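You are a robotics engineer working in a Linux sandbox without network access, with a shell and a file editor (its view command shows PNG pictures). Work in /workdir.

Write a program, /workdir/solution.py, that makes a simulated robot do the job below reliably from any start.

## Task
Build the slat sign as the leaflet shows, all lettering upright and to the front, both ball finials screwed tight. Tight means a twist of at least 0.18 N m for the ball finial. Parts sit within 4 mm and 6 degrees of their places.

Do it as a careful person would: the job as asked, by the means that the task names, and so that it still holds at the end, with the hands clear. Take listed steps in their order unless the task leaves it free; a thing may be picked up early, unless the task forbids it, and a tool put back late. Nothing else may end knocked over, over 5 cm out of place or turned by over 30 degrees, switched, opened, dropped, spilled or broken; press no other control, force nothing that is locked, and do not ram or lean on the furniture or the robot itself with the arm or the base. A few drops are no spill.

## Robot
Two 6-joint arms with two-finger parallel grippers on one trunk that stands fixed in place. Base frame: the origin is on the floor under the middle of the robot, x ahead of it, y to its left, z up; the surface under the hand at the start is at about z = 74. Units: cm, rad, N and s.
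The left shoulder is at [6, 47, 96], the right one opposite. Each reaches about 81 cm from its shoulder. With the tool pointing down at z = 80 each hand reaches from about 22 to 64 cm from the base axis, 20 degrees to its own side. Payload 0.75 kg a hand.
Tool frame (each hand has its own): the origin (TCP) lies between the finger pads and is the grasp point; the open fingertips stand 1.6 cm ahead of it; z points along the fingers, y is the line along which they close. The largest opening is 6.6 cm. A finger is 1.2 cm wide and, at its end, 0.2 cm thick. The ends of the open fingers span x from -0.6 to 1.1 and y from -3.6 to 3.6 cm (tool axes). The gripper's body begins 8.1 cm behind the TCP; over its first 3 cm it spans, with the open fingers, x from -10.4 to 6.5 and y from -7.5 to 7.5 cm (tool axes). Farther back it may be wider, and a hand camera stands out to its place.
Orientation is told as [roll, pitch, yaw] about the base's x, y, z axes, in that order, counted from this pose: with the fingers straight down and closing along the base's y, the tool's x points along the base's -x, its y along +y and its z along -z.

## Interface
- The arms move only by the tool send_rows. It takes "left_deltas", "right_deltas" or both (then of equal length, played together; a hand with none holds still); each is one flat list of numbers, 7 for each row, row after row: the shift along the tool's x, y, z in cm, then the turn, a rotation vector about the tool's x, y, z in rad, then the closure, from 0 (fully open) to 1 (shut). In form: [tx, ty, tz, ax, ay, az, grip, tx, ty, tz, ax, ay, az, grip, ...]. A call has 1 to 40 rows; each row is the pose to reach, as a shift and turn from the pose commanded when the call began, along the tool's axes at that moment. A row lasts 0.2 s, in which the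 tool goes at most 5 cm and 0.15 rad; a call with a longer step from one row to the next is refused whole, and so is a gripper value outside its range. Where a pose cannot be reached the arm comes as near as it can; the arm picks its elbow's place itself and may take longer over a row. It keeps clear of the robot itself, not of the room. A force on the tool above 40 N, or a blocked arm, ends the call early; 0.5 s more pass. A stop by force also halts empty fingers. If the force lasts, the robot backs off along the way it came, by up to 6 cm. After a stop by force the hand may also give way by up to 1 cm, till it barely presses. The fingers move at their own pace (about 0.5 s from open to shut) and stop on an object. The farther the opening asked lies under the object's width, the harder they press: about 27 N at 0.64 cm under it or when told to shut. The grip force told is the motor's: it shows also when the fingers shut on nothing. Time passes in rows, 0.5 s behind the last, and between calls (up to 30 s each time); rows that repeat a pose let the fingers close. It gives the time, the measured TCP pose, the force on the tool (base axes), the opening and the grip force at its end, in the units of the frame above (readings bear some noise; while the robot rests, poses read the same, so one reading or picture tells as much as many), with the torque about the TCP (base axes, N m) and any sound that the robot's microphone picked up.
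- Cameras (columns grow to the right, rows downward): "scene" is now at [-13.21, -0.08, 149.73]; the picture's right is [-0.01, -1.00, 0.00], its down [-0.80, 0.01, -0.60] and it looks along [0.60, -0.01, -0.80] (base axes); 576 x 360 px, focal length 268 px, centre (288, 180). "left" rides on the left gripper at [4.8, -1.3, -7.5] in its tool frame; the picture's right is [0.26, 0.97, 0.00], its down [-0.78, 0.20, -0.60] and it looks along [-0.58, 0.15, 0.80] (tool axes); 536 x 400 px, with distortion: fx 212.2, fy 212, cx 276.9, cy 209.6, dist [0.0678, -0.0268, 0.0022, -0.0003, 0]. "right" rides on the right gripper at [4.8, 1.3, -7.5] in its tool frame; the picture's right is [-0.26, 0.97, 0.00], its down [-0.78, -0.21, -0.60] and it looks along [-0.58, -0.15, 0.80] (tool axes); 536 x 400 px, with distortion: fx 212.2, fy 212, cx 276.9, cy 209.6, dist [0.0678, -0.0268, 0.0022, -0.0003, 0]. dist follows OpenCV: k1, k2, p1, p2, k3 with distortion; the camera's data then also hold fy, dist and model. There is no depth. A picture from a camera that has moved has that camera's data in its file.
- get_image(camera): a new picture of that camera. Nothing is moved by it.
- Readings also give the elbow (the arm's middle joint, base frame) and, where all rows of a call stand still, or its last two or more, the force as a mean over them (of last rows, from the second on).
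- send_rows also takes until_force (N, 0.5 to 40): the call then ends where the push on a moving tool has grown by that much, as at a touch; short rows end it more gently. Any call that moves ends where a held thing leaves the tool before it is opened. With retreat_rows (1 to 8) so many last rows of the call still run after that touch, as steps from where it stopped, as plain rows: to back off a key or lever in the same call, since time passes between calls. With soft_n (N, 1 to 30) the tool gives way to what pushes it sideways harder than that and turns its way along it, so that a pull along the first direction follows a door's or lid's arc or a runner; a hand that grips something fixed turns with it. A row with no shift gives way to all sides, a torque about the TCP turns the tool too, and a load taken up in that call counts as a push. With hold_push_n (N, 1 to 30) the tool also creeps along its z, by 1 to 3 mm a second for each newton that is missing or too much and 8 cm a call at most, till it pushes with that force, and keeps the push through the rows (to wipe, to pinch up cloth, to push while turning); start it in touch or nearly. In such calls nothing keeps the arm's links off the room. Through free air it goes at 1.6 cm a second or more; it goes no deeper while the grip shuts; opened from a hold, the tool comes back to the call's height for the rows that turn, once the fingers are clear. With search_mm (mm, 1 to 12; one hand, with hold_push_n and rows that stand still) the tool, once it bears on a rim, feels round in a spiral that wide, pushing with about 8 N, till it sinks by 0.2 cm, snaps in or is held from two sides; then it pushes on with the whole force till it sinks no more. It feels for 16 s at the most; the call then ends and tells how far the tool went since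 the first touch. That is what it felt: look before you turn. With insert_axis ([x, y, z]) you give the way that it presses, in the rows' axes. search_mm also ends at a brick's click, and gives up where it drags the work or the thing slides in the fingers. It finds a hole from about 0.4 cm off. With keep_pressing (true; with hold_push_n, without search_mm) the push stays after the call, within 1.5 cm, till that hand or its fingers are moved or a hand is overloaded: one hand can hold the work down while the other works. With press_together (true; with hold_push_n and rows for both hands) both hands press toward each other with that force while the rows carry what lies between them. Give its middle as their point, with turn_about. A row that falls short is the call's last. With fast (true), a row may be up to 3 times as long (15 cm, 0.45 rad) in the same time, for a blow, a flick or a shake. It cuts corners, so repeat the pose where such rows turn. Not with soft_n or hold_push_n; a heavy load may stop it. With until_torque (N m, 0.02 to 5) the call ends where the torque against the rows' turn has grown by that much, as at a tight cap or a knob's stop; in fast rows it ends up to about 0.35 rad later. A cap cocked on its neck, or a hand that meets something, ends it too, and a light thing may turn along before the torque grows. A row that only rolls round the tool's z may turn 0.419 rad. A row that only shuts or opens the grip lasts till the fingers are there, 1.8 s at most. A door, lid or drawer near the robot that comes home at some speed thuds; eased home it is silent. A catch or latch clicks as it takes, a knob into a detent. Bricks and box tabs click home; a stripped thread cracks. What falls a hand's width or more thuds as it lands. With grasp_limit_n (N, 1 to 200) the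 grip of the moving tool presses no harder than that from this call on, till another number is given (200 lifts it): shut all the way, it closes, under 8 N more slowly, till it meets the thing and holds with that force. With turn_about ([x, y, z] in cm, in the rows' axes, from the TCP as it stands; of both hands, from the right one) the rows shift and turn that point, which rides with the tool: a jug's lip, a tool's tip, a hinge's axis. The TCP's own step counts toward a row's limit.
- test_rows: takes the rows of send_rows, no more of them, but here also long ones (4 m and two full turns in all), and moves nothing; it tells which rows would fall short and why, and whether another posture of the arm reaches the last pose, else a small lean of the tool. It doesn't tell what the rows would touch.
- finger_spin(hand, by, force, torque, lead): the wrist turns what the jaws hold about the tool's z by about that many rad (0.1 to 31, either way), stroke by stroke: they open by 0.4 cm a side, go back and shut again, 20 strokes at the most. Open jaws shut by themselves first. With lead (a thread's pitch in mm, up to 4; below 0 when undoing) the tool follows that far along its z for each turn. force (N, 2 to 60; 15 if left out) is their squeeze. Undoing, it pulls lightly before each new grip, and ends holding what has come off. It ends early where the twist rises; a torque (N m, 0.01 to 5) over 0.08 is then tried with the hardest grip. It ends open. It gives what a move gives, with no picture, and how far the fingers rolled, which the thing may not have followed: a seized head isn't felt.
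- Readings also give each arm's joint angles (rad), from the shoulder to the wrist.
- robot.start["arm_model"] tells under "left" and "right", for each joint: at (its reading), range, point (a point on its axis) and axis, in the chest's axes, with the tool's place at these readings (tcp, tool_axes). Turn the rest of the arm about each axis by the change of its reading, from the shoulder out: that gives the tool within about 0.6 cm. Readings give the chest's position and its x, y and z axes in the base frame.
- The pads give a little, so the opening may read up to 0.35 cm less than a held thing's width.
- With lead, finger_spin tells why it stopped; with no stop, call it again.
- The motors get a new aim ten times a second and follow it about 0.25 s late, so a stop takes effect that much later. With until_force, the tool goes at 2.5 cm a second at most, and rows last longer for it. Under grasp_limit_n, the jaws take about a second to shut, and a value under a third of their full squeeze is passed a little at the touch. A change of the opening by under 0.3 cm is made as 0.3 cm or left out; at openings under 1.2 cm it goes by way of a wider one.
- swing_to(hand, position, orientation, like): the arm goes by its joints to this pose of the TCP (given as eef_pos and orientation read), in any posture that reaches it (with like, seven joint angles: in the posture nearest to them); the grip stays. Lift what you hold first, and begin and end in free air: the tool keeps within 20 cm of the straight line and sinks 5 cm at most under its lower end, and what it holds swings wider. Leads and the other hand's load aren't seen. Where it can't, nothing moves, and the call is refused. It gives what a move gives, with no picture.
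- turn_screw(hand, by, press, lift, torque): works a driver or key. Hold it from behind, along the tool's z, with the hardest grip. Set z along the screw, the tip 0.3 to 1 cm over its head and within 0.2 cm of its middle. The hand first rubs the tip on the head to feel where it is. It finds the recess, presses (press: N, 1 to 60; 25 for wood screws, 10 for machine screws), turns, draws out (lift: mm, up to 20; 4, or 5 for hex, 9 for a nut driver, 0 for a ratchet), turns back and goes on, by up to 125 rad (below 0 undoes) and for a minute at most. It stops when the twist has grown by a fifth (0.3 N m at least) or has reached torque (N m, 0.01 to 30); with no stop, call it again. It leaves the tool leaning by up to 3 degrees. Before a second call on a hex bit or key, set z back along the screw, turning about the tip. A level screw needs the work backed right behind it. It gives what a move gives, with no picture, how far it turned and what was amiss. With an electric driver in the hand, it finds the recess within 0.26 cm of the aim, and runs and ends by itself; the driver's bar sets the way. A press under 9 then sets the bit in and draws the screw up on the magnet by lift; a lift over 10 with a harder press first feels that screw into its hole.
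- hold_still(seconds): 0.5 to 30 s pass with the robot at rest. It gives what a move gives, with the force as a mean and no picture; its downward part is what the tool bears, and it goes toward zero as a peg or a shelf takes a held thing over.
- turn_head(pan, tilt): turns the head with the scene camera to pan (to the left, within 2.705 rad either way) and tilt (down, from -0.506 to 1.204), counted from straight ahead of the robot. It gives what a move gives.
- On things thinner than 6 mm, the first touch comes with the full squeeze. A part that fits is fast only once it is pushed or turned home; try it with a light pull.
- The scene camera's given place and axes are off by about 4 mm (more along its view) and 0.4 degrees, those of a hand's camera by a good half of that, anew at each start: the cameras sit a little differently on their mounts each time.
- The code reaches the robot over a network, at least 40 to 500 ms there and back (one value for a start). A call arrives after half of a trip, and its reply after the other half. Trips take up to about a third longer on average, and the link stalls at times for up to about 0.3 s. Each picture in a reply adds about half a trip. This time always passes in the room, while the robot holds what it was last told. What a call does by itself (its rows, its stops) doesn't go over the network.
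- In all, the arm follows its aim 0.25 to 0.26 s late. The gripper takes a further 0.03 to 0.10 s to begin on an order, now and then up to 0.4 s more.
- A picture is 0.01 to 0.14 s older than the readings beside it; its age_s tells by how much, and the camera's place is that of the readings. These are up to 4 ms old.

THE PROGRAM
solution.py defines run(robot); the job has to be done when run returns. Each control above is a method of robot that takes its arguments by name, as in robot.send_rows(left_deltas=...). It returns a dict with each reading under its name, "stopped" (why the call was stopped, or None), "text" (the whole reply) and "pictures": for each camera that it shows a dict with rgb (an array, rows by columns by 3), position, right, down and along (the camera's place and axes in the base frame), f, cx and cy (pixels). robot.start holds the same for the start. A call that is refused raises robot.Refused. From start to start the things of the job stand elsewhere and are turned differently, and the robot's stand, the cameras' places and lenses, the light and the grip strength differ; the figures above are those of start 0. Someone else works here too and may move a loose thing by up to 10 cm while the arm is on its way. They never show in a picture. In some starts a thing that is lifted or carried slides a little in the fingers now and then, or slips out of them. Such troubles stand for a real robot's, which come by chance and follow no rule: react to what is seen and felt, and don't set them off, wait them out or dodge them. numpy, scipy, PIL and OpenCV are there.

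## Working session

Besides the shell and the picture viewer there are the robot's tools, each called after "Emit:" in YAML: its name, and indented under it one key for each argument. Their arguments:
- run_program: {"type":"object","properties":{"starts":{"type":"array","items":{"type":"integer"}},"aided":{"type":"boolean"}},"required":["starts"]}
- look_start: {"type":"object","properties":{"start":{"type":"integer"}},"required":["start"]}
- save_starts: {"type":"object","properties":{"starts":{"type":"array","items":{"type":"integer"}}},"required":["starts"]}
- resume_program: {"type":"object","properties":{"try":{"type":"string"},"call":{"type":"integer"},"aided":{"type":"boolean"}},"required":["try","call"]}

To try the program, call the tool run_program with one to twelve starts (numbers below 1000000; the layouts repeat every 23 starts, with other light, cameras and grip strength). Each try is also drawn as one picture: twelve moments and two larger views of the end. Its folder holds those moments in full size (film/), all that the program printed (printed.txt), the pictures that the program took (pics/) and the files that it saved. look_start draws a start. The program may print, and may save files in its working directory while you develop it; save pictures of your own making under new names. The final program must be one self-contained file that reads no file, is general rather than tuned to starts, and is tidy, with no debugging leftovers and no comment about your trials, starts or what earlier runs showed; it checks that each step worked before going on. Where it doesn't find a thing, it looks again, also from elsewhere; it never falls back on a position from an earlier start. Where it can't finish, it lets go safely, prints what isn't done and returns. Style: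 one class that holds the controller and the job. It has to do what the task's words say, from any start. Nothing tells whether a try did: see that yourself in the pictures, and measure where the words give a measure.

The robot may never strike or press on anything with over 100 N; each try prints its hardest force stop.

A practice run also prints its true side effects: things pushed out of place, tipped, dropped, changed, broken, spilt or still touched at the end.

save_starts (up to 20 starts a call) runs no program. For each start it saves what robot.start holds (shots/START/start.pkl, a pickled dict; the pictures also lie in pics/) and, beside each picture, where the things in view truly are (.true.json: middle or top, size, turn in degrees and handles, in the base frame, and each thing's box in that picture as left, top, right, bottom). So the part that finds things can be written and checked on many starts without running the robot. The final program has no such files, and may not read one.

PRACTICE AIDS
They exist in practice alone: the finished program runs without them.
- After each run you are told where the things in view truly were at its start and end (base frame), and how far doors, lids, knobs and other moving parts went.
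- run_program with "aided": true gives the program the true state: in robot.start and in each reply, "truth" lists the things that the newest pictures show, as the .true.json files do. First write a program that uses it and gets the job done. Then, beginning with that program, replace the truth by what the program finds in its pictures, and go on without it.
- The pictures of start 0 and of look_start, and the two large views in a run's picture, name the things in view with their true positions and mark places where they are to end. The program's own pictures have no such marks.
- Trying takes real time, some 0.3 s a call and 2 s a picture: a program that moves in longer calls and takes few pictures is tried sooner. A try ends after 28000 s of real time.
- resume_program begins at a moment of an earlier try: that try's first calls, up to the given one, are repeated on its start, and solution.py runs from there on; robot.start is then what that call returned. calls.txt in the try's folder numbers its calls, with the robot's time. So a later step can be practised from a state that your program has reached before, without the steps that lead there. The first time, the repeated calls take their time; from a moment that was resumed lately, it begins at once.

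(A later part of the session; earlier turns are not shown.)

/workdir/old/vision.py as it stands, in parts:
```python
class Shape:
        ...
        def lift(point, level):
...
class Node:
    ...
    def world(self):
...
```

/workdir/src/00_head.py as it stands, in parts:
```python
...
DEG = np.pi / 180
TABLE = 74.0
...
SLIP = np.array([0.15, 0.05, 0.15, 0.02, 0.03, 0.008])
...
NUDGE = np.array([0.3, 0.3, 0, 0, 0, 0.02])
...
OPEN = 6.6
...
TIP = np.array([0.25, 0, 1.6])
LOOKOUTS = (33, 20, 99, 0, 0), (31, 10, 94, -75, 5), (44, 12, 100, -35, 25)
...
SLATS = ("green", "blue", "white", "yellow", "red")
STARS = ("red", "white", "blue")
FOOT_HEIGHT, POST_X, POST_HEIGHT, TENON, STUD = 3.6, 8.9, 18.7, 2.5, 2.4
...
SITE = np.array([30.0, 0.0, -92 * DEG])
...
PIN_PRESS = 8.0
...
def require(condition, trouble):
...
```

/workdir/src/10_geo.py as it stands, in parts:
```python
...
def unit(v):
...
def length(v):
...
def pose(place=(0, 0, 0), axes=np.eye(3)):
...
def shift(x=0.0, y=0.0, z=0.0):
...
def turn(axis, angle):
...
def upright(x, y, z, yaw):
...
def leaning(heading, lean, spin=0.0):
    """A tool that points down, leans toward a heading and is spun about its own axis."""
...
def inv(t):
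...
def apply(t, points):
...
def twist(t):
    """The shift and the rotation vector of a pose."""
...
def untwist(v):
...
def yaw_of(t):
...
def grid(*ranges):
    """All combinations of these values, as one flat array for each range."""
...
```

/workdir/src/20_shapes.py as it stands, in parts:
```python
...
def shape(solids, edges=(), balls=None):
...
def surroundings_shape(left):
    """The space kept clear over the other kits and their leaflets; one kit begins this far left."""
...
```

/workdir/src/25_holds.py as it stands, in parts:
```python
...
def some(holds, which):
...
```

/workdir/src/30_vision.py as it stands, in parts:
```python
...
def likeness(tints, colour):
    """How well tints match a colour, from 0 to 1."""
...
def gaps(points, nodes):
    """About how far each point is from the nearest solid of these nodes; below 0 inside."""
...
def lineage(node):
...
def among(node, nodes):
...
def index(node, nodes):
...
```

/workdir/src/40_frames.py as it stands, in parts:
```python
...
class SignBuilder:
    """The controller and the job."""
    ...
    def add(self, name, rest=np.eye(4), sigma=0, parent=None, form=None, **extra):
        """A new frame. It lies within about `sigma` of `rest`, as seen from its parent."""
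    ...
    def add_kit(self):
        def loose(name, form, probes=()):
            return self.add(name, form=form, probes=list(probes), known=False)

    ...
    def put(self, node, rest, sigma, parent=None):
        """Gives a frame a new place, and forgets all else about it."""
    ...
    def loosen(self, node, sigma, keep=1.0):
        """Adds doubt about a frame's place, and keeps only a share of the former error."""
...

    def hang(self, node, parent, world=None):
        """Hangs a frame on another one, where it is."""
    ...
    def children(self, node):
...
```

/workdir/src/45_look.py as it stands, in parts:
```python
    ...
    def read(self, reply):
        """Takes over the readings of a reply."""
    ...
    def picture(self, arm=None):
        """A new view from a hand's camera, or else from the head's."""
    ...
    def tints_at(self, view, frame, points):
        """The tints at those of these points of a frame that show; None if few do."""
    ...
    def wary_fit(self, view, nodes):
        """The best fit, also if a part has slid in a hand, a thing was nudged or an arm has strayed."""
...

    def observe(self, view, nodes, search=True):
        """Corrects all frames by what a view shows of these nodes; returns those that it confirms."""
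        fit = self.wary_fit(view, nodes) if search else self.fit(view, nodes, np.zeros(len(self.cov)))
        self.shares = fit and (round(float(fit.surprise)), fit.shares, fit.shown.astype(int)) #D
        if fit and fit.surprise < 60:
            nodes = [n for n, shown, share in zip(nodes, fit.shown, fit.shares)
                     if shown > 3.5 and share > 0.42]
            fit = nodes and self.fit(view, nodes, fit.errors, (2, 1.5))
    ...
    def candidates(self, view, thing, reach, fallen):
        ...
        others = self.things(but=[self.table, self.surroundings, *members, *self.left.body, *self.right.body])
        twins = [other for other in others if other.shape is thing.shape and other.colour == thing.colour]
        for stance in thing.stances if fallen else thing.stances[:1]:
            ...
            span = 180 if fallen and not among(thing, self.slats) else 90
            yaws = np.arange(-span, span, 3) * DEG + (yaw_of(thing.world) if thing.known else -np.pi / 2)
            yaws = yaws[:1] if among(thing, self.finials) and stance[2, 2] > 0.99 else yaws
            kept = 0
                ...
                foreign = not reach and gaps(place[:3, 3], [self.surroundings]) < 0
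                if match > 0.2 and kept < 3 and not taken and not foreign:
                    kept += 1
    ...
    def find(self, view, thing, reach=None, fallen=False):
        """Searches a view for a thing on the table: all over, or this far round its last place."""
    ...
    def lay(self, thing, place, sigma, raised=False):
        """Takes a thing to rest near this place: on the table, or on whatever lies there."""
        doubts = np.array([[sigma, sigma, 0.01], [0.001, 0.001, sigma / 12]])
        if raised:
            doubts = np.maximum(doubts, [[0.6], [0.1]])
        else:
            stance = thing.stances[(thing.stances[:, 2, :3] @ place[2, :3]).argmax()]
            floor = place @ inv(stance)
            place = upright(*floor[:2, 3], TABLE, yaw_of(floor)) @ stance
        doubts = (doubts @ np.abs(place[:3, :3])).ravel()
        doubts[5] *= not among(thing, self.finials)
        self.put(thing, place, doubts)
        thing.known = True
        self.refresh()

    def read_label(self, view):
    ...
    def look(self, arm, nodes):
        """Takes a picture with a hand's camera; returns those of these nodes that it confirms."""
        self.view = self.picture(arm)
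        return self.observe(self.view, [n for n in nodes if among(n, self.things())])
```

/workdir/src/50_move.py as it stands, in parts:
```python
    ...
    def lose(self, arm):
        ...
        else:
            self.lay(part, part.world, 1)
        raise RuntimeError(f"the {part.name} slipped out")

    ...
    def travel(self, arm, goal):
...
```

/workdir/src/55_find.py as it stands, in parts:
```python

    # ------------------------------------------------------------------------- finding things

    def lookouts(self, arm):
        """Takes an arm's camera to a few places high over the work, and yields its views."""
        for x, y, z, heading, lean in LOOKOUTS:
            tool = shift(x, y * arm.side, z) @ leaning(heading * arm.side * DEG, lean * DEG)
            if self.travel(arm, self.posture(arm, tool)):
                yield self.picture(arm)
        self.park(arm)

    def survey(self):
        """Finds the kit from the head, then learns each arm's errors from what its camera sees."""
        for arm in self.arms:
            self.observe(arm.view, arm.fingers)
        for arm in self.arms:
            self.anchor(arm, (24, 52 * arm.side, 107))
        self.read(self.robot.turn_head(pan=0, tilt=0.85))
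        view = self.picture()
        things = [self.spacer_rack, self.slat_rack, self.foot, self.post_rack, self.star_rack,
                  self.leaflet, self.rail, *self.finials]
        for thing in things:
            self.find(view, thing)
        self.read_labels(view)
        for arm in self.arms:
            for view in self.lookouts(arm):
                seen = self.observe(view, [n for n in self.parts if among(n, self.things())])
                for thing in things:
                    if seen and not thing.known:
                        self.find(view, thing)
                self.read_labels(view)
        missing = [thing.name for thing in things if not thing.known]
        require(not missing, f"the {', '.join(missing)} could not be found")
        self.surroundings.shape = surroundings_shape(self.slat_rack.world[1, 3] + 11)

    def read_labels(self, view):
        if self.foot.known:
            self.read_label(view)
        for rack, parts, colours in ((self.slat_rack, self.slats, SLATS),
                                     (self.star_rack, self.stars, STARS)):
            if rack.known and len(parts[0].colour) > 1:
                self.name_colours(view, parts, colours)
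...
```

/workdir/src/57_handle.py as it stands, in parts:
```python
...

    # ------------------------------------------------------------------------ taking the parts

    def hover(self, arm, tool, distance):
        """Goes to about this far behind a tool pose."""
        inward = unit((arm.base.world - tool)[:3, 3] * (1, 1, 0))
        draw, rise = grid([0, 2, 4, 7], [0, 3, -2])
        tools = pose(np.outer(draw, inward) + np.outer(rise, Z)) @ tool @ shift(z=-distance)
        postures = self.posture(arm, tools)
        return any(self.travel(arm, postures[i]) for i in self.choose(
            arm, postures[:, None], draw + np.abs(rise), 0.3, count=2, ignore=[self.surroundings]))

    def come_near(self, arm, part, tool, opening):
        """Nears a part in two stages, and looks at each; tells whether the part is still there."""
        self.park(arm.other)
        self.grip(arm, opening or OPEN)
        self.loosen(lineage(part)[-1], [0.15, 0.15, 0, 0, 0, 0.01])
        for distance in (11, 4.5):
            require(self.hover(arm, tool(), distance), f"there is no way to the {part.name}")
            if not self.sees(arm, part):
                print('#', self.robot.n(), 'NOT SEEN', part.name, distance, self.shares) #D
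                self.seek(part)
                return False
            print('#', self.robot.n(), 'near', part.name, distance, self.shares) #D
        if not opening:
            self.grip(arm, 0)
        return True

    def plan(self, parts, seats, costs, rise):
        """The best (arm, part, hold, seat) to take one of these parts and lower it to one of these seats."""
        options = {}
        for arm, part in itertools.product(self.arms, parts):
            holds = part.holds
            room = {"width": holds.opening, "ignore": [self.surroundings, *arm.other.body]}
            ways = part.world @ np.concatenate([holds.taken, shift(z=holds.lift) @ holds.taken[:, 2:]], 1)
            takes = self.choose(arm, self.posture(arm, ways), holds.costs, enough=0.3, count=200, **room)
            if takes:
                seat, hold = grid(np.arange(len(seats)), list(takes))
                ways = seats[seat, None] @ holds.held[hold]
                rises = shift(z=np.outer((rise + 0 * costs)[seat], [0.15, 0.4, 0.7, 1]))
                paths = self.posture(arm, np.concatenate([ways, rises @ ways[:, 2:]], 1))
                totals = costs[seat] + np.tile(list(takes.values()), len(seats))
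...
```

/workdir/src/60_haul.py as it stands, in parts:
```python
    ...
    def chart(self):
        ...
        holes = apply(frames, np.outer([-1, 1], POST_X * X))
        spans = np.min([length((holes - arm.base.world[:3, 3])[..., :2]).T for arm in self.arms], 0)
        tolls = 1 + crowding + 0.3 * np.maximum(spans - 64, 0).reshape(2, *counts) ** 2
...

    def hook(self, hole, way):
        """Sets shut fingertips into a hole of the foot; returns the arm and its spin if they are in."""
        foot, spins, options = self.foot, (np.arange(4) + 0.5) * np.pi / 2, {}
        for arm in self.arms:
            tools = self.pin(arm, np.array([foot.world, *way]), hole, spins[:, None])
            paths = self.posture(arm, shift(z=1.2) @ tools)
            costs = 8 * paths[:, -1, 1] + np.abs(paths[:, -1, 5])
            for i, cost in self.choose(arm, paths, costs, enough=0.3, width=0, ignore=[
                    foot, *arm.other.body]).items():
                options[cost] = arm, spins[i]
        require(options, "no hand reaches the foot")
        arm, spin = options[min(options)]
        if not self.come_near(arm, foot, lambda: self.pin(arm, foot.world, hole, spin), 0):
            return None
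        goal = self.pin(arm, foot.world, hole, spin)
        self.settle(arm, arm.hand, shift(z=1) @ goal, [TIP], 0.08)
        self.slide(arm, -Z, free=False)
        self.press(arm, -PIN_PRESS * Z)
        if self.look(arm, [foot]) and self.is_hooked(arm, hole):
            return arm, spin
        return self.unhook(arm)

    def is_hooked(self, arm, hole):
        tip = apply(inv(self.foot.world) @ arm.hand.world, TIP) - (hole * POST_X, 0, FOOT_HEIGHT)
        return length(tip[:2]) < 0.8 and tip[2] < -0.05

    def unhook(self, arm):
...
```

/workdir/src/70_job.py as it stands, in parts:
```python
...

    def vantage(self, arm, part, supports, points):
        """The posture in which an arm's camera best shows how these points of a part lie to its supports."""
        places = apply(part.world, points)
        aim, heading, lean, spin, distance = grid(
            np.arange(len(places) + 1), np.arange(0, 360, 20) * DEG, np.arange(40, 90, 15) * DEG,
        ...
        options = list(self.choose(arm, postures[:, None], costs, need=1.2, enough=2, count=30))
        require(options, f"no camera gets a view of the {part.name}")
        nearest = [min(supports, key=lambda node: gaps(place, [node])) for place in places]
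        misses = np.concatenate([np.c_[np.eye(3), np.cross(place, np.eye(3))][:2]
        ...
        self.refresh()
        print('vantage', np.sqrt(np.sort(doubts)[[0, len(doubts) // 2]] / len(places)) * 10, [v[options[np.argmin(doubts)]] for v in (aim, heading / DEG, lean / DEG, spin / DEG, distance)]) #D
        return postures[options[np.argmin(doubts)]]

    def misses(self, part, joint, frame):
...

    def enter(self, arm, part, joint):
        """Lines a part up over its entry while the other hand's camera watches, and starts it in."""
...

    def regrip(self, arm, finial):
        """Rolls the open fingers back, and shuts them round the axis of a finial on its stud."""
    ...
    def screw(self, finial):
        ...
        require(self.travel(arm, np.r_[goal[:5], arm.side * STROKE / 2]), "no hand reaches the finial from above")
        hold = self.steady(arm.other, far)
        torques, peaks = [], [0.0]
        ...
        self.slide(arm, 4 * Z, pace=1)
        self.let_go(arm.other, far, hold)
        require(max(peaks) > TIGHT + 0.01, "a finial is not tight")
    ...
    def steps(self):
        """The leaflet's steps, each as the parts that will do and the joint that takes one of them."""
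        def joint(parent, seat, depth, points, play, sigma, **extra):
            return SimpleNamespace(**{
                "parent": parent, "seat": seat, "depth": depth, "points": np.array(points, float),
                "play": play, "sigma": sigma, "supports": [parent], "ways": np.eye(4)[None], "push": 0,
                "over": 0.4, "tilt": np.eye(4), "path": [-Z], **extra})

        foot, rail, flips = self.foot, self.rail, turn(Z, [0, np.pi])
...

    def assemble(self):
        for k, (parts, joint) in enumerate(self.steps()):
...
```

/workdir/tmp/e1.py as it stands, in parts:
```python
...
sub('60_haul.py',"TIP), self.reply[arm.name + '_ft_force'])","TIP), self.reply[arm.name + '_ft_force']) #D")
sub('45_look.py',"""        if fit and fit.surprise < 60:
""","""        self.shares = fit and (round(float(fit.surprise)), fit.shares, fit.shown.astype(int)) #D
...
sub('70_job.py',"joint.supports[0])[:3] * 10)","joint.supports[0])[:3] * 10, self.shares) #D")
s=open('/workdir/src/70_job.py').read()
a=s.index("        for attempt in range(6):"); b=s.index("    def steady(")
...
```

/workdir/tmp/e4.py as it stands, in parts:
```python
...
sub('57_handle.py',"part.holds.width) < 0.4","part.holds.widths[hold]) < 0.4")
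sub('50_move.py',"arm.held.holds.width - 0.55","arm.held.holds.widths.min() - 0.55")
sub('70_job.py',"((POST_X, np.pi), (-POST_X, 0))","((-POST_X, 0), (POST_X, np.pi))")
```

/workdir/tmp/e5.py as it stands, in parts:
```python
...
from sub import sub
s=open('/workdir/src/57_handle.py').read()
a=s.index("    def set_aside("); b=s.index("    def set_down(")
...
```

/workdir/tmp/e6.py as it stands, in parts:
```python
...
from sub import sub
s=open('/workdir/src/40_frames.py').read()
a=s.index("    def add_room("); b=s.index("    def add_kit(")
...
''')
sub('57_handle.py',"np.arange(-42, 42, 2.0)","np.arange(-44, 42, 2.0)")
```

```bash
cd /workdir && python - <<'E'
import sys; sys.path.insert(0,'tools')
from sub import sub
sub('45_look.py','if other.shape is thing.shape and other.colour == thing.colour]','if other.name == thing.name]')
sub('45_look.py','''            yaws = np.arange(-span, span, 3) * DEG + (yaw_of(thing.world) if thing.known else -np.pi / 2)
''','''            yaws = np.arange(-span, span, 3) * DEG + yaw_of(thing.world)
''')
sub('45_look.py','if match > 0.2 and kept < 3','if match > (0.35 if fallen else 0.2) and kept < 3')
sub('40_frames.py','return self.add(name, form=form, probes=list(probes), known=False)','return self.add(name, turn(Z, -np.pi / 2), form=form, probes=list(probes), known=False)')
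sub('45_look.py','''    def observe(self, view, nodes, search=True):
        """Corrects all frames by what a view shows of these nodes; returns those that it confirms."""
        fit = self.wary_fit(view, nodes) if search else self.fit(view, nodes, np.zeros(len(self.cov)))
''','''    def observe(self, view, nodes, search=True, least=0.42):
        """Corrects all frames by what a view shows of these nodes; returns those that it confirms."""
        nodes = [node for node in nodes if among(node, self.things())]
        if not nodes:
            return []
        fit = self.wary_fit(view, nodes) if search else self.fit(view, nodes, np.zeros(len(self.cov)))
''')
sub('45_look.py','if shown > 3.5 and share > 0.42]','if shown > 3.5 and share > least]')
sub('45_look.py','''        self.view = self.picture(arm)
        return self.observe(self.view, [n for n in nodes if among(n, self.things())])
''','''        return self.observe(self.picture(arm), nodes)
''')
sub('50_move.py','''            self.lay(part, part.world, 1)
''','''            self.put(part, part.world, 0)
            part.known = False
''')
open('src/55_find.py','w').write('''
    # ------------------------------------------------------------------------- finding things

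    def free_arms(self):
        return [arm for arm in self.arms if not arm.held]

    def lookouts(self):
        """Yields views of the whole work: the head's, then a few from each free hand."""
        yield self.picture()
        for arm in self.free_arms():
            for x, y, z, heading, lean in LOOKOUTS:
                tool = shift(x, y * arm.side, z) @ leaning(heading * arm.side * DEG, lean * DEG)
                if self.travel(arm, self.posture(arm, tool)):
                    yield self.picture(arm)
            self.park(arm)

    def survey(self):
        """Finds the kit from the head, then learns each arm's errors from what its camera sees."""
        for arm in self.arms:
            self.observe(arm.view, arm.fingers)
        for arm in self.arms:
            self.anchor(arm, (24, 52 * arm.side, 107))
        self.read(self.robot.turn_head(pan=0, tilt=0.85))
        things = [self.spacer_rack, self.slat_rack, self.foot, self.post_rack, self.star_rack,
                  self.leaflet, self.rail, *self.finials]
        for view in self.lookouts():
            if view.camera is self.scene or self.observe(view, self.parts):
                for thing in things:
                    if not thing.known:
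                        self.find(view, thing)
                self.read_labels(view)
        missing = [thing.name for thing in things if not thing.known]
        require(not missing, f"the {', '.join(missing)} could not be found")
        require(len(self.slats[0].colour) == len(self.stars[0].colour) == 1, "the colours are not clear")
        self.surroundings.shape = surroundings_shape(self.slat_rack.world[1, 3] + 11)

    def read_labels(self, view):
        if self.foot.known:
            self.read_label(view)
        for rack, parts, colours in ((self.slat_rack, self.slats, SLATS),
                                     (self.star_rack, self.stars, STARS)):
            if rack.known and len(parts[0].colour) > 1:
                self.name_colours(view, parts, colours)

    def views_round(self, place):
        """Yields views of a place from the nearest free hand, twice, and from the head."""
        heading, lean, spin, distance = grid(np.arange(0, 360, 30) * DEG, [0, 0.25, 0.5, 0.75],
                                             np.arange(4) * np.pi / 2, [22, 29])
        eyes = pose(place) @ leaning(heading, lean, spin) @ shift(z=-distance) @ turn(Y, 20 * DEG)
        arm = min(self.free_arms(), key=lambda arm: length(arm.base.world[:3, 3] - place))
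        self.park(arm.other)
        postures = self.posture(arm, eyes @ pose(-arm.lens[:3, 3]))
        for _ in range(2):
            costs = 8 * lean + 0.1 * distance + 5 * self.random.random(len(lean))
            if any(self.travel(arm, postures[i])
                   for i in self.choose(arm, postures[:, None], costs, 2, 3, count=4)):
                self.grip(arm, OPEN)
                yield self.picture(arm)
        self.park(arm)
        yield self.picture()

    def kin(self, part):
        """The parts that stand on the same thing as this one."""
        return [other for other in self.parts if lineage(other)[-1] is lineage(part)[-1]]

    def shows(self, view, part, least=0.42):
        """Tells whether a view shows a part in its place, by its edges and its colour."""
        if not among(part, self.observe(view, self.kin(part), least=least)):
            return False
        points = [point for point, _, weight in part.probes if weight > 0]
        tints = self.tints_at(view, part, points) if part.colour else None
        return tints is None or likeness(tints, part.colour[0]).mean() > 0.3

    def spot(self, part):
        """Looks for a part in its place, and round there; tells whether it was found."""
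        for view in self.views_round(apply(part.world, part.shape.middle)):
            if part.parent and len(self.kin(part)) > 1 and not self.observe(view, self.kin(part)):
                self.find(view, lineage(part)[-1], 12)
            if self.shows(view, part, 0.6) or self.find(view, part, 12, part is not self.foot):
                return True
        return False

    def seek(self, part):
        """Makes sure where a part is. If it is not near its last place, it is sought all over."""
        finds = (self.find(view, part, None, part is not self.foot) for view in self.lookouts())
        require(self.spot(part) or any(found and self.spot(part) for found in finds),
                f"the {part.name} is lost")
        print('#', self.robot.n(), 'sought', part.name, twist(part.world), part.parent and part.parent.name) #D
''')
open('src/57_handle.py','w').write('''
    # ------------------------------------------------------------------------ taking the parts

    def hover(self, arm, tool, distance):
        """Goes to about this far behind a tool pose."""
        inward = unit((arm.base.world - tool)[:3, 3] * (1, 1, 0))
        draw, rise = grid([0, 2, 4, 7], [0, 3, -2])
        tools = pose(np.outer(draw, inward) + np.outer(rise, Z)) @ tool @ shift(z=-distance)
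        postures = self.posture(arm, tools)
        return any(self.travel(arm, postures[i]) for i in self.choose(
            arm, postures[:, None], draw + np.abs(rise), 0.3, count=3, ignore=[self.surroundings]))

    def come_near(self, arm, part, tool, opening):
        """Nears a part in two stages, and checks at each that it is still there."""
        self.part = part
        self.park(arm.other)
        self.grip(arm, opening)
        self.loosen(lineage(part)[-1], np.kron([[0.15, 0.15, 0], [0, 0, 0.01]], 1).dot(
            np.abs(lineage(part)[-1].world[:3, :3])).ravel())
        for distance in (11, 4.5):
            require(self.hover(arm, tool(), distance), f"there is no way to the {part.name}")
            seen = self.shows(self.picture(arm), part)
            print('#', self.robot.n(), 'near' if seen else 'NOT SEEN', part.name, distance, self.shares) #D
            require(seen, f"the {part.name} is not where it was")

    def placings(self, arm, part, ways, opening, seats, costs, rises, **options):
        """The cheapest of these seats and ways of holding at which a hand can lower a part and let go.

        It returns {cost: (seat, way)}. The costs come as a row for each seat.
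        """
        seat, way = grid(np.arange(len(seats)), np.arange(len(ways)))
        tools = seats[seat, None] @ ways[way]
        ups = shift(z=np.outer((rises + np.zeros(len(seats)))[seat], [0.15, 0.4, 0.7, 1]))
        paths = self.posture(arm, np.concatenate([tools, ups @ tools[:, 2:]], 1))
        best = self.choose(arm, paths, costs.ravel(), enough=0.6, width=opening,
                           ignore=[part, self.surroundings, *arm.other.body], **options)
        return {cost + 1e-9 * i: (seat[i], way[i]) for i, cost in best.items()}

    def plan(self, parts, seats, costs, rises):
        """The best (arm, part, hold) to take one of these parts and lower it to one of these seats."""
        options = {}
        for arm, part in itertools.product(self.arms, parts):
            for holds in part.holds:
                tools, opening = part.world @ holds.taken, holds.opening[0]
                tools = np.concatenate([tools, shift(z=holds.lift[0]) @ tools[:, 2:]], 1)
                takes = self.choose(arm, self.posture(arm, tools), holds.cost, enough=0.3, count=200,
                                    width=opening, ignore=[self.surroundings, *arm.other.body])
                if takes:
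                    holds, totals = some(holds, list(takes)), np.add.outer(costs, list(takes.values()))
                    for cost, (_, way) in self.placings(
                            arm, part, holds.held, opening, seats, totals, rises).items():
                        options[cost] = arm, part, some(holds, way)
        require(options, f"no hand can take the {parts[0].name} to its place")
        arm, part, hold = options[min(options)]; self.cost = min(options); print('plan', part.name, arm.name, twist(hold.taken[2] @ pose(TIP)), min(options)) #D
        return options[min(options)]

    def seats_in_reach(self, arm, seats, costs, rises):
        """The best few of these seats for a held part, as it now lies in the hand."""
        part, hold = arm.held, arm.hold
        ways = hold.held @ inv(hold.held[2]) @ inv(part.world) @ arm.hand.world
        best = self.placings(arm, part, ways[None], hold.opening, seats, costs, rises,
                             need=-0.25, stretch=0.04, count=6)
        return [seat for seat, _ in best.values()]

    def close_on(self, arm, part, hold):
        """Goes the last bit to a part and grips it."""
        _, before, grasp = part.world @ hold.taken
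        self.settle(arm, arm.hand, before, [TIP], 0.1)
        for _ in range(2):
            tip = apply(arm.hand.world, TIP)
            if length(self.slide(arm, apply(grasp, TIP) - tip, tip)) < 0.15:
                break
        arm.hold = hold
        self.grip(arm, 0)
        print('take', part.name, arm.name, 'short', apply(grasp, TIP) - apply(arm.hand.world, TIP), 'width', arm.width, self.reply[arm.name + '_grasp_force']) #D
        require(abs(arm.width + 0.15 - hold.width) < 0.4, f"the fingers missed the {part.name}")

    def take(self, arm, part, hold):
        """Grips a part and lifts it till it is seen to be clear of its place."""
        def lowest():
            return apply(part.world, part.shape.points)[:, 2].min()

        self.come_near(arm, part, lambda: part.world @ hold.taken[2], hold.opening)
        self.close_on(arm, part, hold)
        level, part.home = lowest() + hold.lift, (part.parent, part.rest)
        tips = hold.held[2] @ pose(TIP)
        off = twist(inv(part.world @ tips) @ arm.hand.world @ pose(TIP)) * (1, 0, 1, 0, 1, 0)
        self.put(arm.grasp, pose(TIP), SLIP, arm.hand)
        self.put(part, inv(tips @ untwist(off)), 0, arm.grasp)
        arm.held = part
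        for _ in range(3):
            if lowest() < level - 1:
                self.slide(arm, (level - lowest()) * Z, pace=0.8)
                self.look(arm, [part])
                print('#', self.robot.n(), 'held', arm.width, twist(arm.grasp.rest), self.shares) #D

    def let_go(self, arm):
        """Opens the fingers and draws them off what they hold."""
        hold, arm.hold, arm.held = arm.hold, None, None
        self.grip(arm, hold.opening)
        self.slide(arm, arm.hand.world[:3, :3] @ (inv(hold.held[2]) @ hold.held[0])[:3, 3], pace=1)

    def flaws(self, part, arms, places):
        """How far a part at these places is in the foot's way, or beyond these arms' easy reach."""
        points = apply(places, part.shape.balls[:, :3])
        spans = np.min([length(points.mean(1) - arm.base.world[:3, 3] - points.mean(1) * Z + 96 * Z)
                        for arm in arms], 0)
        return (np.maximum(22 - np.abs(points[..., 1] - SITE[1]).min(1), 0)
                + np.maximum(points[..., 0].max(1) - 46, 0) + np.maximum(spans - 50, 0)), spans

    def berths(self, part, arms, stances, worst=np.inf):
        """The free places on the table for a part in these stances, and their costs."""
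        x, y, yaw = grid(np.arange(24, 50, 2.0), np.arange(-44, 42, 2.0), np.arange(12) * np.pi / 6)
        seats = np.concatenate(upright(x, y, TABLE, yaw) @ stances[:, None])
        others = self.things(but=[self.table, part, *self.left.body, *self.right.body])
        room = gaps(apply(seats, part.shape.balls[:, :3]), others).min(1)
        flaws, spans = self.flaws(part, arms, seats)
        good = (room > 3.2) & (flaws < worst)
        return seats[good], (5 * flaws + 0.2 * spans * (flaws > 0) - room.clip(max=6))[good]

    def set_down(self, arm, seats, costs):
        """Sets a held part down at one of these places."""
        part = arm.held
        grasp = inv(part.world) @ arm.hand.world
        reached = (seats[k] for k in self.seats_in_reach(arm, seats, costs, 3)
                   if self.travel(arm, self.posture(arm, shift(z=4) @ seats[k] @ grasp)))
        seat = next(reached, None)
        require(seat is not None, f"there is no way to set the {part.name} down")
        self.look(arm, [part])
        self.settle(arm, part, shift(z=1) @ seat, [0 * Z], 0.4)
        self.slide(arm, ((seat - part.world)[2, 3] - 0.1) * Z, free=False)
        self.lay(part, part.world, 0.2)
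        self.let_go(arm)
        print('set', part.name, xyt(seat), xyt(part.world)) #D
        require(self.shows(self.picture(arm), part), f"the {part.name} did not stay put")

    def set_aside(self, part, arms):
        """Stands a part on the table out of the foot's way, where one of these arms reaches it well.

        If no hand can take it all the way, it goes in stages.
        """
        self.empty_hands()
        for _ in range(6):
            worst = self.flaws(part, arms, part.world[None])[0] - 2
            seats, costs = self.berths(part, arms, part.stances[:1], worst)
            if len(seats):
                arm, _, hold = self.plan([part], seats, costs, 3)
                self.take(arm, part, hold)
                self.set_down(arm, seats, costs)

    def empty_hands(self):
        """Puts down what the hands hold, in whatever stance they can."""
        for arm in self.arms:
            if arm.held:
                stances = arm.held.stances[:3]
                seats, costs = self.berths(arm.held, [arm], np.r_[stances, shift(z=1.2) @ stances])
                self.set_down(arm, seats, costs + 20 * (seats[:, 2, 3] - seats[:, 2, 2]))

    def clear_way(self):
        """Sets the rail aside, and each finial on the side of the arm that is to screw it on."""
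        self.finials.sort(key=lambda part: -part.world[1, 3])
        self.persist(self.set_aside, self.rail, self.arms)
        self.persist(self.set_aside, self.finials[1], [self.right])
        self.persist(self.set_aside, self.finials[0], [self.left])
''')
sub('57_handle.py','''        self.loosen(lineage(part)[-1], np.kron([[0.15, 0.15, 0], [0, 0, 0.01]], 1).dot(
            np.abs(lineage(part)[-1].world[:3, :3])).ravel())
''','''        self.unsettle(lineage(part)[-1], 0.5 * NUDGE)
''')
sub('57_handle.py','''        spans = np.min([length(points.mean(1) - arm.base.world[:3, 3] - points.mean(1) * Z + 96 * Z)
                        for arm in arms], 0)
''','''        spans = np.min([length((points.mean(1) - arm.base.world[:3, 3])[:, :2]) for arm in arms], 0)
''')
sub('40_frames.py','''    def hang(''','''    def unsettle(self, node, sigma):
        """Adds doubt that is given along and about the base's axes."""
        self.loosen(node, (np.reshape(sigma, (2, 3)) @ np.abs(node.world[:3, :3])).ravel())

    def hang(''')
sub('45_look.py','''        doubts = np.array([[sigma, sigma, 0.01], [0.001, 0.001, sigma / 12]])
        if raised:
            doubts = np.maximum(doubts, [[0.6], [0.1]])
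        else:
            stance = thing.stances[(thing.stances[:, 2, :3] @ place[2, :3]).argmax()]
            floor = place @ inv(stance)
            place = upright(*floor[:2, 3], TABLE, yaw_of(floor)) @ stance
        doubts = (doubts @ np.abs(place[:3, :3])).ravel()
        doubts[5] *= not among(thing, self.finials)
        self.put(thing, place, doubts)
        thing.known = True
''','''        if not raised:
            stance = thing.stances[(thing.stances[:, 2, :3] @ place[2, :3]).argmax()]
            floor = place @ inv(stance)
            place = upright(*floor[:2, 3], TABLE, yaw_of(floor)) @ stance
        self.put(thing, place, [0, 0, 0, 0.001, 0.0005, 0])
        self.unsettle(thing, [sigma, sigma, 0.01 + 0.6 * raised, 0.1 * raised, 0.1 * raised, sigma / 12])
        thing.known = True
''')

s=open('src/60_haul.py').read()
a=s.index('    def hook('); b=s.index('    def is_hooked(')
s=s[:a]+'''    def hook(self, hole, way):
        """Sets shut fingertips into a hole of the foot; returns the arm and its spin."""
        foot, spins, options = self.foot, (np.arange(4) + 0.5) * np.pi / 2, {}
        for arm in self.free_arms():
            tools = self.pin(arm, np.array([foot.world, *way]), hole, spins[:, None])
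            paths = self.posture(arm, shift(z=1.2) @ tools)
            costs = 8 * paths[:, -1, 1] + np.abs(paths[:, -1, 5])
            for i, cost in self.choose(arm, paths, costs, enough=0.3, width=0, ignore=[
                    foot, *arm.other.body]).items():
                options[cost] = arm, spins[i]
        require(options, "no hand reaches the foot")
        arm, spin = options[min(options)]
        self.come_near(arm, foot, lambda: self.pin(arm, foot.world, hole, spin), OPEN)
        self.grip(arm, 0)
        for x, y in (0, 0), (0.25, 0), (0.1, 0.25), (0.1, -0.25), (-0.25, 0), (0.45, 0):
            goal = self.pin(arm, foot.world, hole, spin) @ shift(x, y)
            self.settle(arm, arm.hand, shift(z=1) @ goal, [TIP], 0.08)
            self.slide(arm, -Z, free=False)
            self.press(arm, -PIN_PRESS * Z)
            if self.look(arm, [foot]) and self.is_hooked(arm, hole):
                print('hooked', x, y) #D
                return arm, spin
            self.unhook(arm)
        raise RuntimeError("the fingertips did not get into the foot")

'''+s[b:]
s=s.replace("[..., :2]).T for arm in self.arms], 0)","[..., :2]).T for arm in self.free_arms()], 0)")
open('src/60_haul.py','w').write(s)

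s=open('src/70_job.py').read()
s=s.replace('''    def vantage(self, arm, part, supports, points):
        """The posture in which an arm's camera best shows how these points of a part lie to its supports."""
        places = apply(part.world, points)
''','''    def vantages(self, arm, part, joint):
        """Postures for an arm, sorted by how well its camera shows how a part lies to its supports."""
        places, supports = apply(part.world, joint.points), joint.supports
''')
s=s.replace('''        require(options, f"no camera gets a view of the {part.name}")
''','')
s=s.replace('''        print('vantage', np.sqrt(np.sort(doubts)[[0, len(doubts) // 2]] / len(places)) * 10, [v[options[np.argmin(doubts)]] for v in (aim, heading / DEG, lean / DEG, spin / DEG, distance)]) #D
        return postures[options[np.argmin(doubts)]]
''','''        if options: print('vantage', np.sqrt(np.sort(doubts)[[0, len(doubts) // 2]] / len(places)) * 10, [round(v[options[np.argmin(doubts)]]) for v in (aim, heading / DEG, lean / DEG, spin / DEG, distance)]) #D
        return postures[options][np.argsort(doubts)]
''')
a=s.index('    def enter('); b=s.index('    def regrip(')
s=s[:a]+'''    def inspect(self, arm, part, joint):
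        """Watches a part from the best vantage that an arm gets to, and if it must from a few more."""
        reached = (q for q in self.vantages(arm, part, joint)[:12] if self.travel(arm, q))
        return any(self.watch(arm, part, joint) for _ in itertools.islice(reached, 4))

    def entry(self, joint, tilted=False):
        """The pose at which a part begins to go in; a strip goes in tilted, with one end first."""
        entry = joint.seat() @ shift(z=joint.depth) @ joint.way
        return entry @ joint.flip @ joint.tilt @ joint.flip if tilted else entry

    def choose_way(self, arm, joint):
        """Settles which way round a held part goes in, and from how high it is let go."""
        drops = joint.ways[:, 2, 3]
        seats = self.seats_in_reach(arm, joint.seat() @ joint.ways, 3 * drops, joint.rise - drops)
        if not seats:
            self.empty_hands()
        require(seats, "a part lay askew in the hand")
        joint.way, joint.drop = pose(axes=joint.ways[seats[0], :3, :3]), drops[seats[0]]

    def carry(self, arm, part, joint):
        """Carries a part to over its entry, with a look at how it lies in the hand."""
        self.choose_way(arm, joint)
        joint.flip = flips = turn(Z, [0, np.pi])
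        tools = self.entry(joint, True) @ inv(part.world) @ arm.hand.world
        best = self.posture(arm, shift(z=joint.over) @ tools)[:, 2].argmax()
        joint.flip = flips[best]
        goals = self.posture(arm, shift(z=joint.over + np.array([3.5, 2.2, 1.2])) @ tools[best])
        require(any(self.travel(arm, goal) for goal in goals), f"there is no way to place the {part.name}")
        self.loosen(arm.grasp, SLIP)
        self.unsettle(self.foot, 0.5 * NUDGE)
        self.watch(arm, part, joint)

    def line_up(self, arm, part, joint):
        """Brings a part close over its entry while the other hand's camera watches."""
        if not self.inspect(arm.other, part, joint):
            return None
        for _ in range(4):
            self.settle(arm, part, shift(z=joint.over) @ self.entry(joint, True), joint.points,
                        0.7 * joint.play, 0.015)
            if not self.watch(arm.other, part, joint):
                return None
            miss = length(self.misses(part, joint, self.entry(joint, True))[:, :2]).max()
            if miss < joint.play:
                break
        return miss

    def enter(self, arm, part, joint):
        """Starts a part into its place. Tight fits are first seen from two sides."""
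        self.grip(arm.other, OPEN)
        unseen = 0
        for attempt in range(14):
            miss = self.line_up(arm, part, joint)
            unseen = unseen + 1 if miss is None else 0
            require(unseen < 2, f"the {part.name} and its place do not show")
            if unseen or miss > 3 * joint.play or (attempt == 0 and joint.play < 0.07):
                continue
            for point in joint.path:
                middle = apply(part.world, joint.points).mean(0)
                step = (self.entry(joint) @ joint.flip)[:3, :3] @ point
                goal = apply(self.entry(joint, True), joint.points).mean(0) + step
                self.slide(arm, goal - middle, middle, 0.25, free=False)
                print('   path', goal - apply(part.world, joint.points).mean(0), self.reply[arm.name + '_ft_force']) #D
            self.loosen(arm.grasp, SLIP)
            seen = self.watch(arm.other, part, joint)
            misses = self.misses(part, joint, self.entry(joint))
            print('in', attempt, -misses[:, 2]) #D
            if seen and -misses[:, 2].max() > min(0.4, 0.4 * joint.depth) and length(misses[:, :2]).max() < 0.6:
                return
            rise = joint.over + 0.3 - min(misses[:, 2].min(), 0) - 0.3 * joint.path[-1][2]
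            self.slide(arm, rise * Z, free=False)
        raise RuntimeError(f"the {part.name} does not go in")

    def seat(self, arm, part, joint):
        """Lowers a part that has entered, pushes it home or lets it slide there, and checks it."""
        goal = joint.seat() @ joint.way @ shift(z=joint.drop)
        if joint.over > STUD:
            self.park(arm.other)
            self.steer(arm, shift(z=0.4) @ goal @ inv(part.world) @ arm.hand.world)
        middle = apply(part.world, joint.points).mean(0)
        self.slide(arm, (apply(goal, joint.points).mean(0) - middle) * Z, middle, 0.3, free=False)
        print('down', self.reply[arm.name + '_ft_force'], self.misses(part, joint, goal).round(2).tolist()) #D
        if joint.push:
            self.press(arm, -joint.push * Z, middle)
            print('push', self.reply[arm.name + '_ft_force'], self.misses(part, joint, goal).round(2).tolist()) #D
            self.press(arm, -2 * Z, middle)
        self.put(part, inv(joint.parent.world) @ joint.seat() @ joint.way, joint.sigma, joint.parent)
        self.let_go(arm)
        require(self.inspect(arm, part, joint), f"the {part.name} is not in its place")
        print('after', twist(inv(joint.seat() @ joint.way) @ part.world) * np.repeat([1, 1 / DEG], 3)) #D

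    def mount(self, parts, joint):
        """Sets one of these parts in its place, and returns it. It takes up where a mishap left off."""
        for part in parts:
            if part.parent is joint.parent:
                return part
        arm = next((arm for arm in self.arms if arm.held), None)
        if not arm:
            drops = joint.ways[:, 2, 3]
            arm, part, hold = self.plan(parts, joint.seat() @ joint.ways, 3 * drops, joint.rise - drops)
            self.take(arm, part, hold)
        self.carry(arm, self.part, joint)
        self.enter(arm, self.part, joint)
        self.seat(arm, self.part, joint)
        return self.part

    def steady(self, arm, post):
        """Grips a post of the sign from outside."""
        holds, = post.holds
        best = self.choose(arm, self.posture(arm, post.world @ holds.held), holds.cost,
                           width=holds.opening[0])
        require(best, "no hand can hold the sign")
        hold = some(holds, *best)
        self.grip(arm, hold.opening)
        require(self.hover(arm, post.world @ hold.held[2], 5) and self.look(arm, [post, self.foot]),
                "there is no way to hold the sign")
        self.close_on(arm, post, hold)

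'''+s[b:]
s=s.replace('hold = self.steady(arm.other, far)','self.steady(arm.other, far)').replace('self.let_go(arm.other, far, hold)','self.let_go(arm.other)')
s=s.replace('''            return SimpleNamespace(**{
                "parent": parent, "seat": seat, "depth": depth, "points": np.array(points, float),
                "play": play, "sigma": sigma, "supports": [parent], "ways": np.eye(4)[None], "push": 0,
                "over": 0.4, "tilt": np.eye(4), "path": [-Z], **extra})
''','''            return SimpleNamespace(**{
                "parent": parent, "seat": seat, "depth": depth, "points": np.array(points, float),
                "play": play, "sigma": sigma, "supports": [parent], "ways": np.eye(4)[None], "push": 0,
                "over": over, "rise": depth + over + 2, "tilt": np.eye(4), "path": [-Z], **extra})
''').replace('def joint(parent, seat, depth, points, play, sigma, **extra):','def joint(parent, seat, depth, points, play, sigma, over=0.4, **extra):')
a=s.index('    def assemble(')
s=s[:a]+'''    def build(self, parts, joint):
        """Does one step of the leaflet."""
        if not self.built and not self.children(self.foot):
            self.haul_foot()
            save(self, 'haul'); print('foot', xyt(self.foot.world)) #D
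        part = self.mount([part for part in parts if not among(part, self.built)], joint)
        if among(part, self.finials):
            save(self, f'on{len(self.built)}') #D
            self.screw(part)
        self.built.append(part)
        save(self, f'{len(self.built)}') #D

    def recover(self):
        """Draws the hands back after a mishap, and makes sure of the foot and of the part in work."""
        for arm in self.free_arms():
            if arm.hold:
                self.let_go(arm)
        for arm in self.arms:
            self.park(arm)
        if self.part is not self.foot and not any(arm.held for arm in self.arms):
            self.seek(self.part)
        if not self.built or any(arm.held for arm in self.arms):
            self.seek(self.foot)

    def persist(self, step, *arguments):
        """Runs a step, and after a mishap runs it again, a few times."""
        for attempt in range(6):
            try:
                if attempt:
                    self.recover()
                return step(*arguments)
            except (RuntimeError, self.robot.Refused) as error:
                trouble = str(error)
                print('#', self.robot.n(), 'TROUBLE', trouble); save(self, f'trouble{self.robot.n()}') #D
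        raise RuntimeError(trouble)

    def assemble(self):
        for k, (parts, joint) in enumerate(self.steps()):
            if k < len(self.built): continue #D
            self.persist(self.build, parts, joint)

    def work(self):
        try:
            self.survey()
            save(self, 'survey') #D
            self.clear_way()
            save(self, 'clear') #D
            self.assemble()
            print("The sign is built.")
        except (RuntimeError, self.robot.Refused) as error:
            save(self, 'fail') #D
            left = [part.name for part in self.parts[1:] if not among(part, self.built)]
            print(f"The sign is not finished: {error}. Still to be done: {', '.join(left)}.")
        self.stand_down()

    def stand_down(self):
        """Leaves both hands empty and clear of the work."""
        for arm in self.arms:
            try:
                self.empty_hands()
                if arm.hold:
                    self.let_go(arm)
                self.park(arm)
            except (RuntimeError, self.robot.Refused) as error:
                print(f"The {arm.name} hand is not clear: {error}.")


def run(robot):
    SignBuilder(robot).work()
'''
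open('src/70_job.py','w').write(s)
E
python tools/build.py tmp/full.py; grep -n "choose_way\|joint.tilt\|joint.flip" src/*.py
```

```text
2182 lines
src/70_job.py:61:        return entry @ joint.flip @ joint.tilt @ joint.flip if tilted else entry
src/70_job.py:63:    def choose_way(self, arm, joint):
src/70_job.py:74:        self.choose_way(arm, joint)
src/70_job.py:75:        joint.flip = flips = turn(Z, [0, np.pi])
src/70_job.py:78:        joint.flip = flips[best]
src/70_job.py:111:                step = (self.entry(joint) @ joint.flip)[:3, :3] @ point
```

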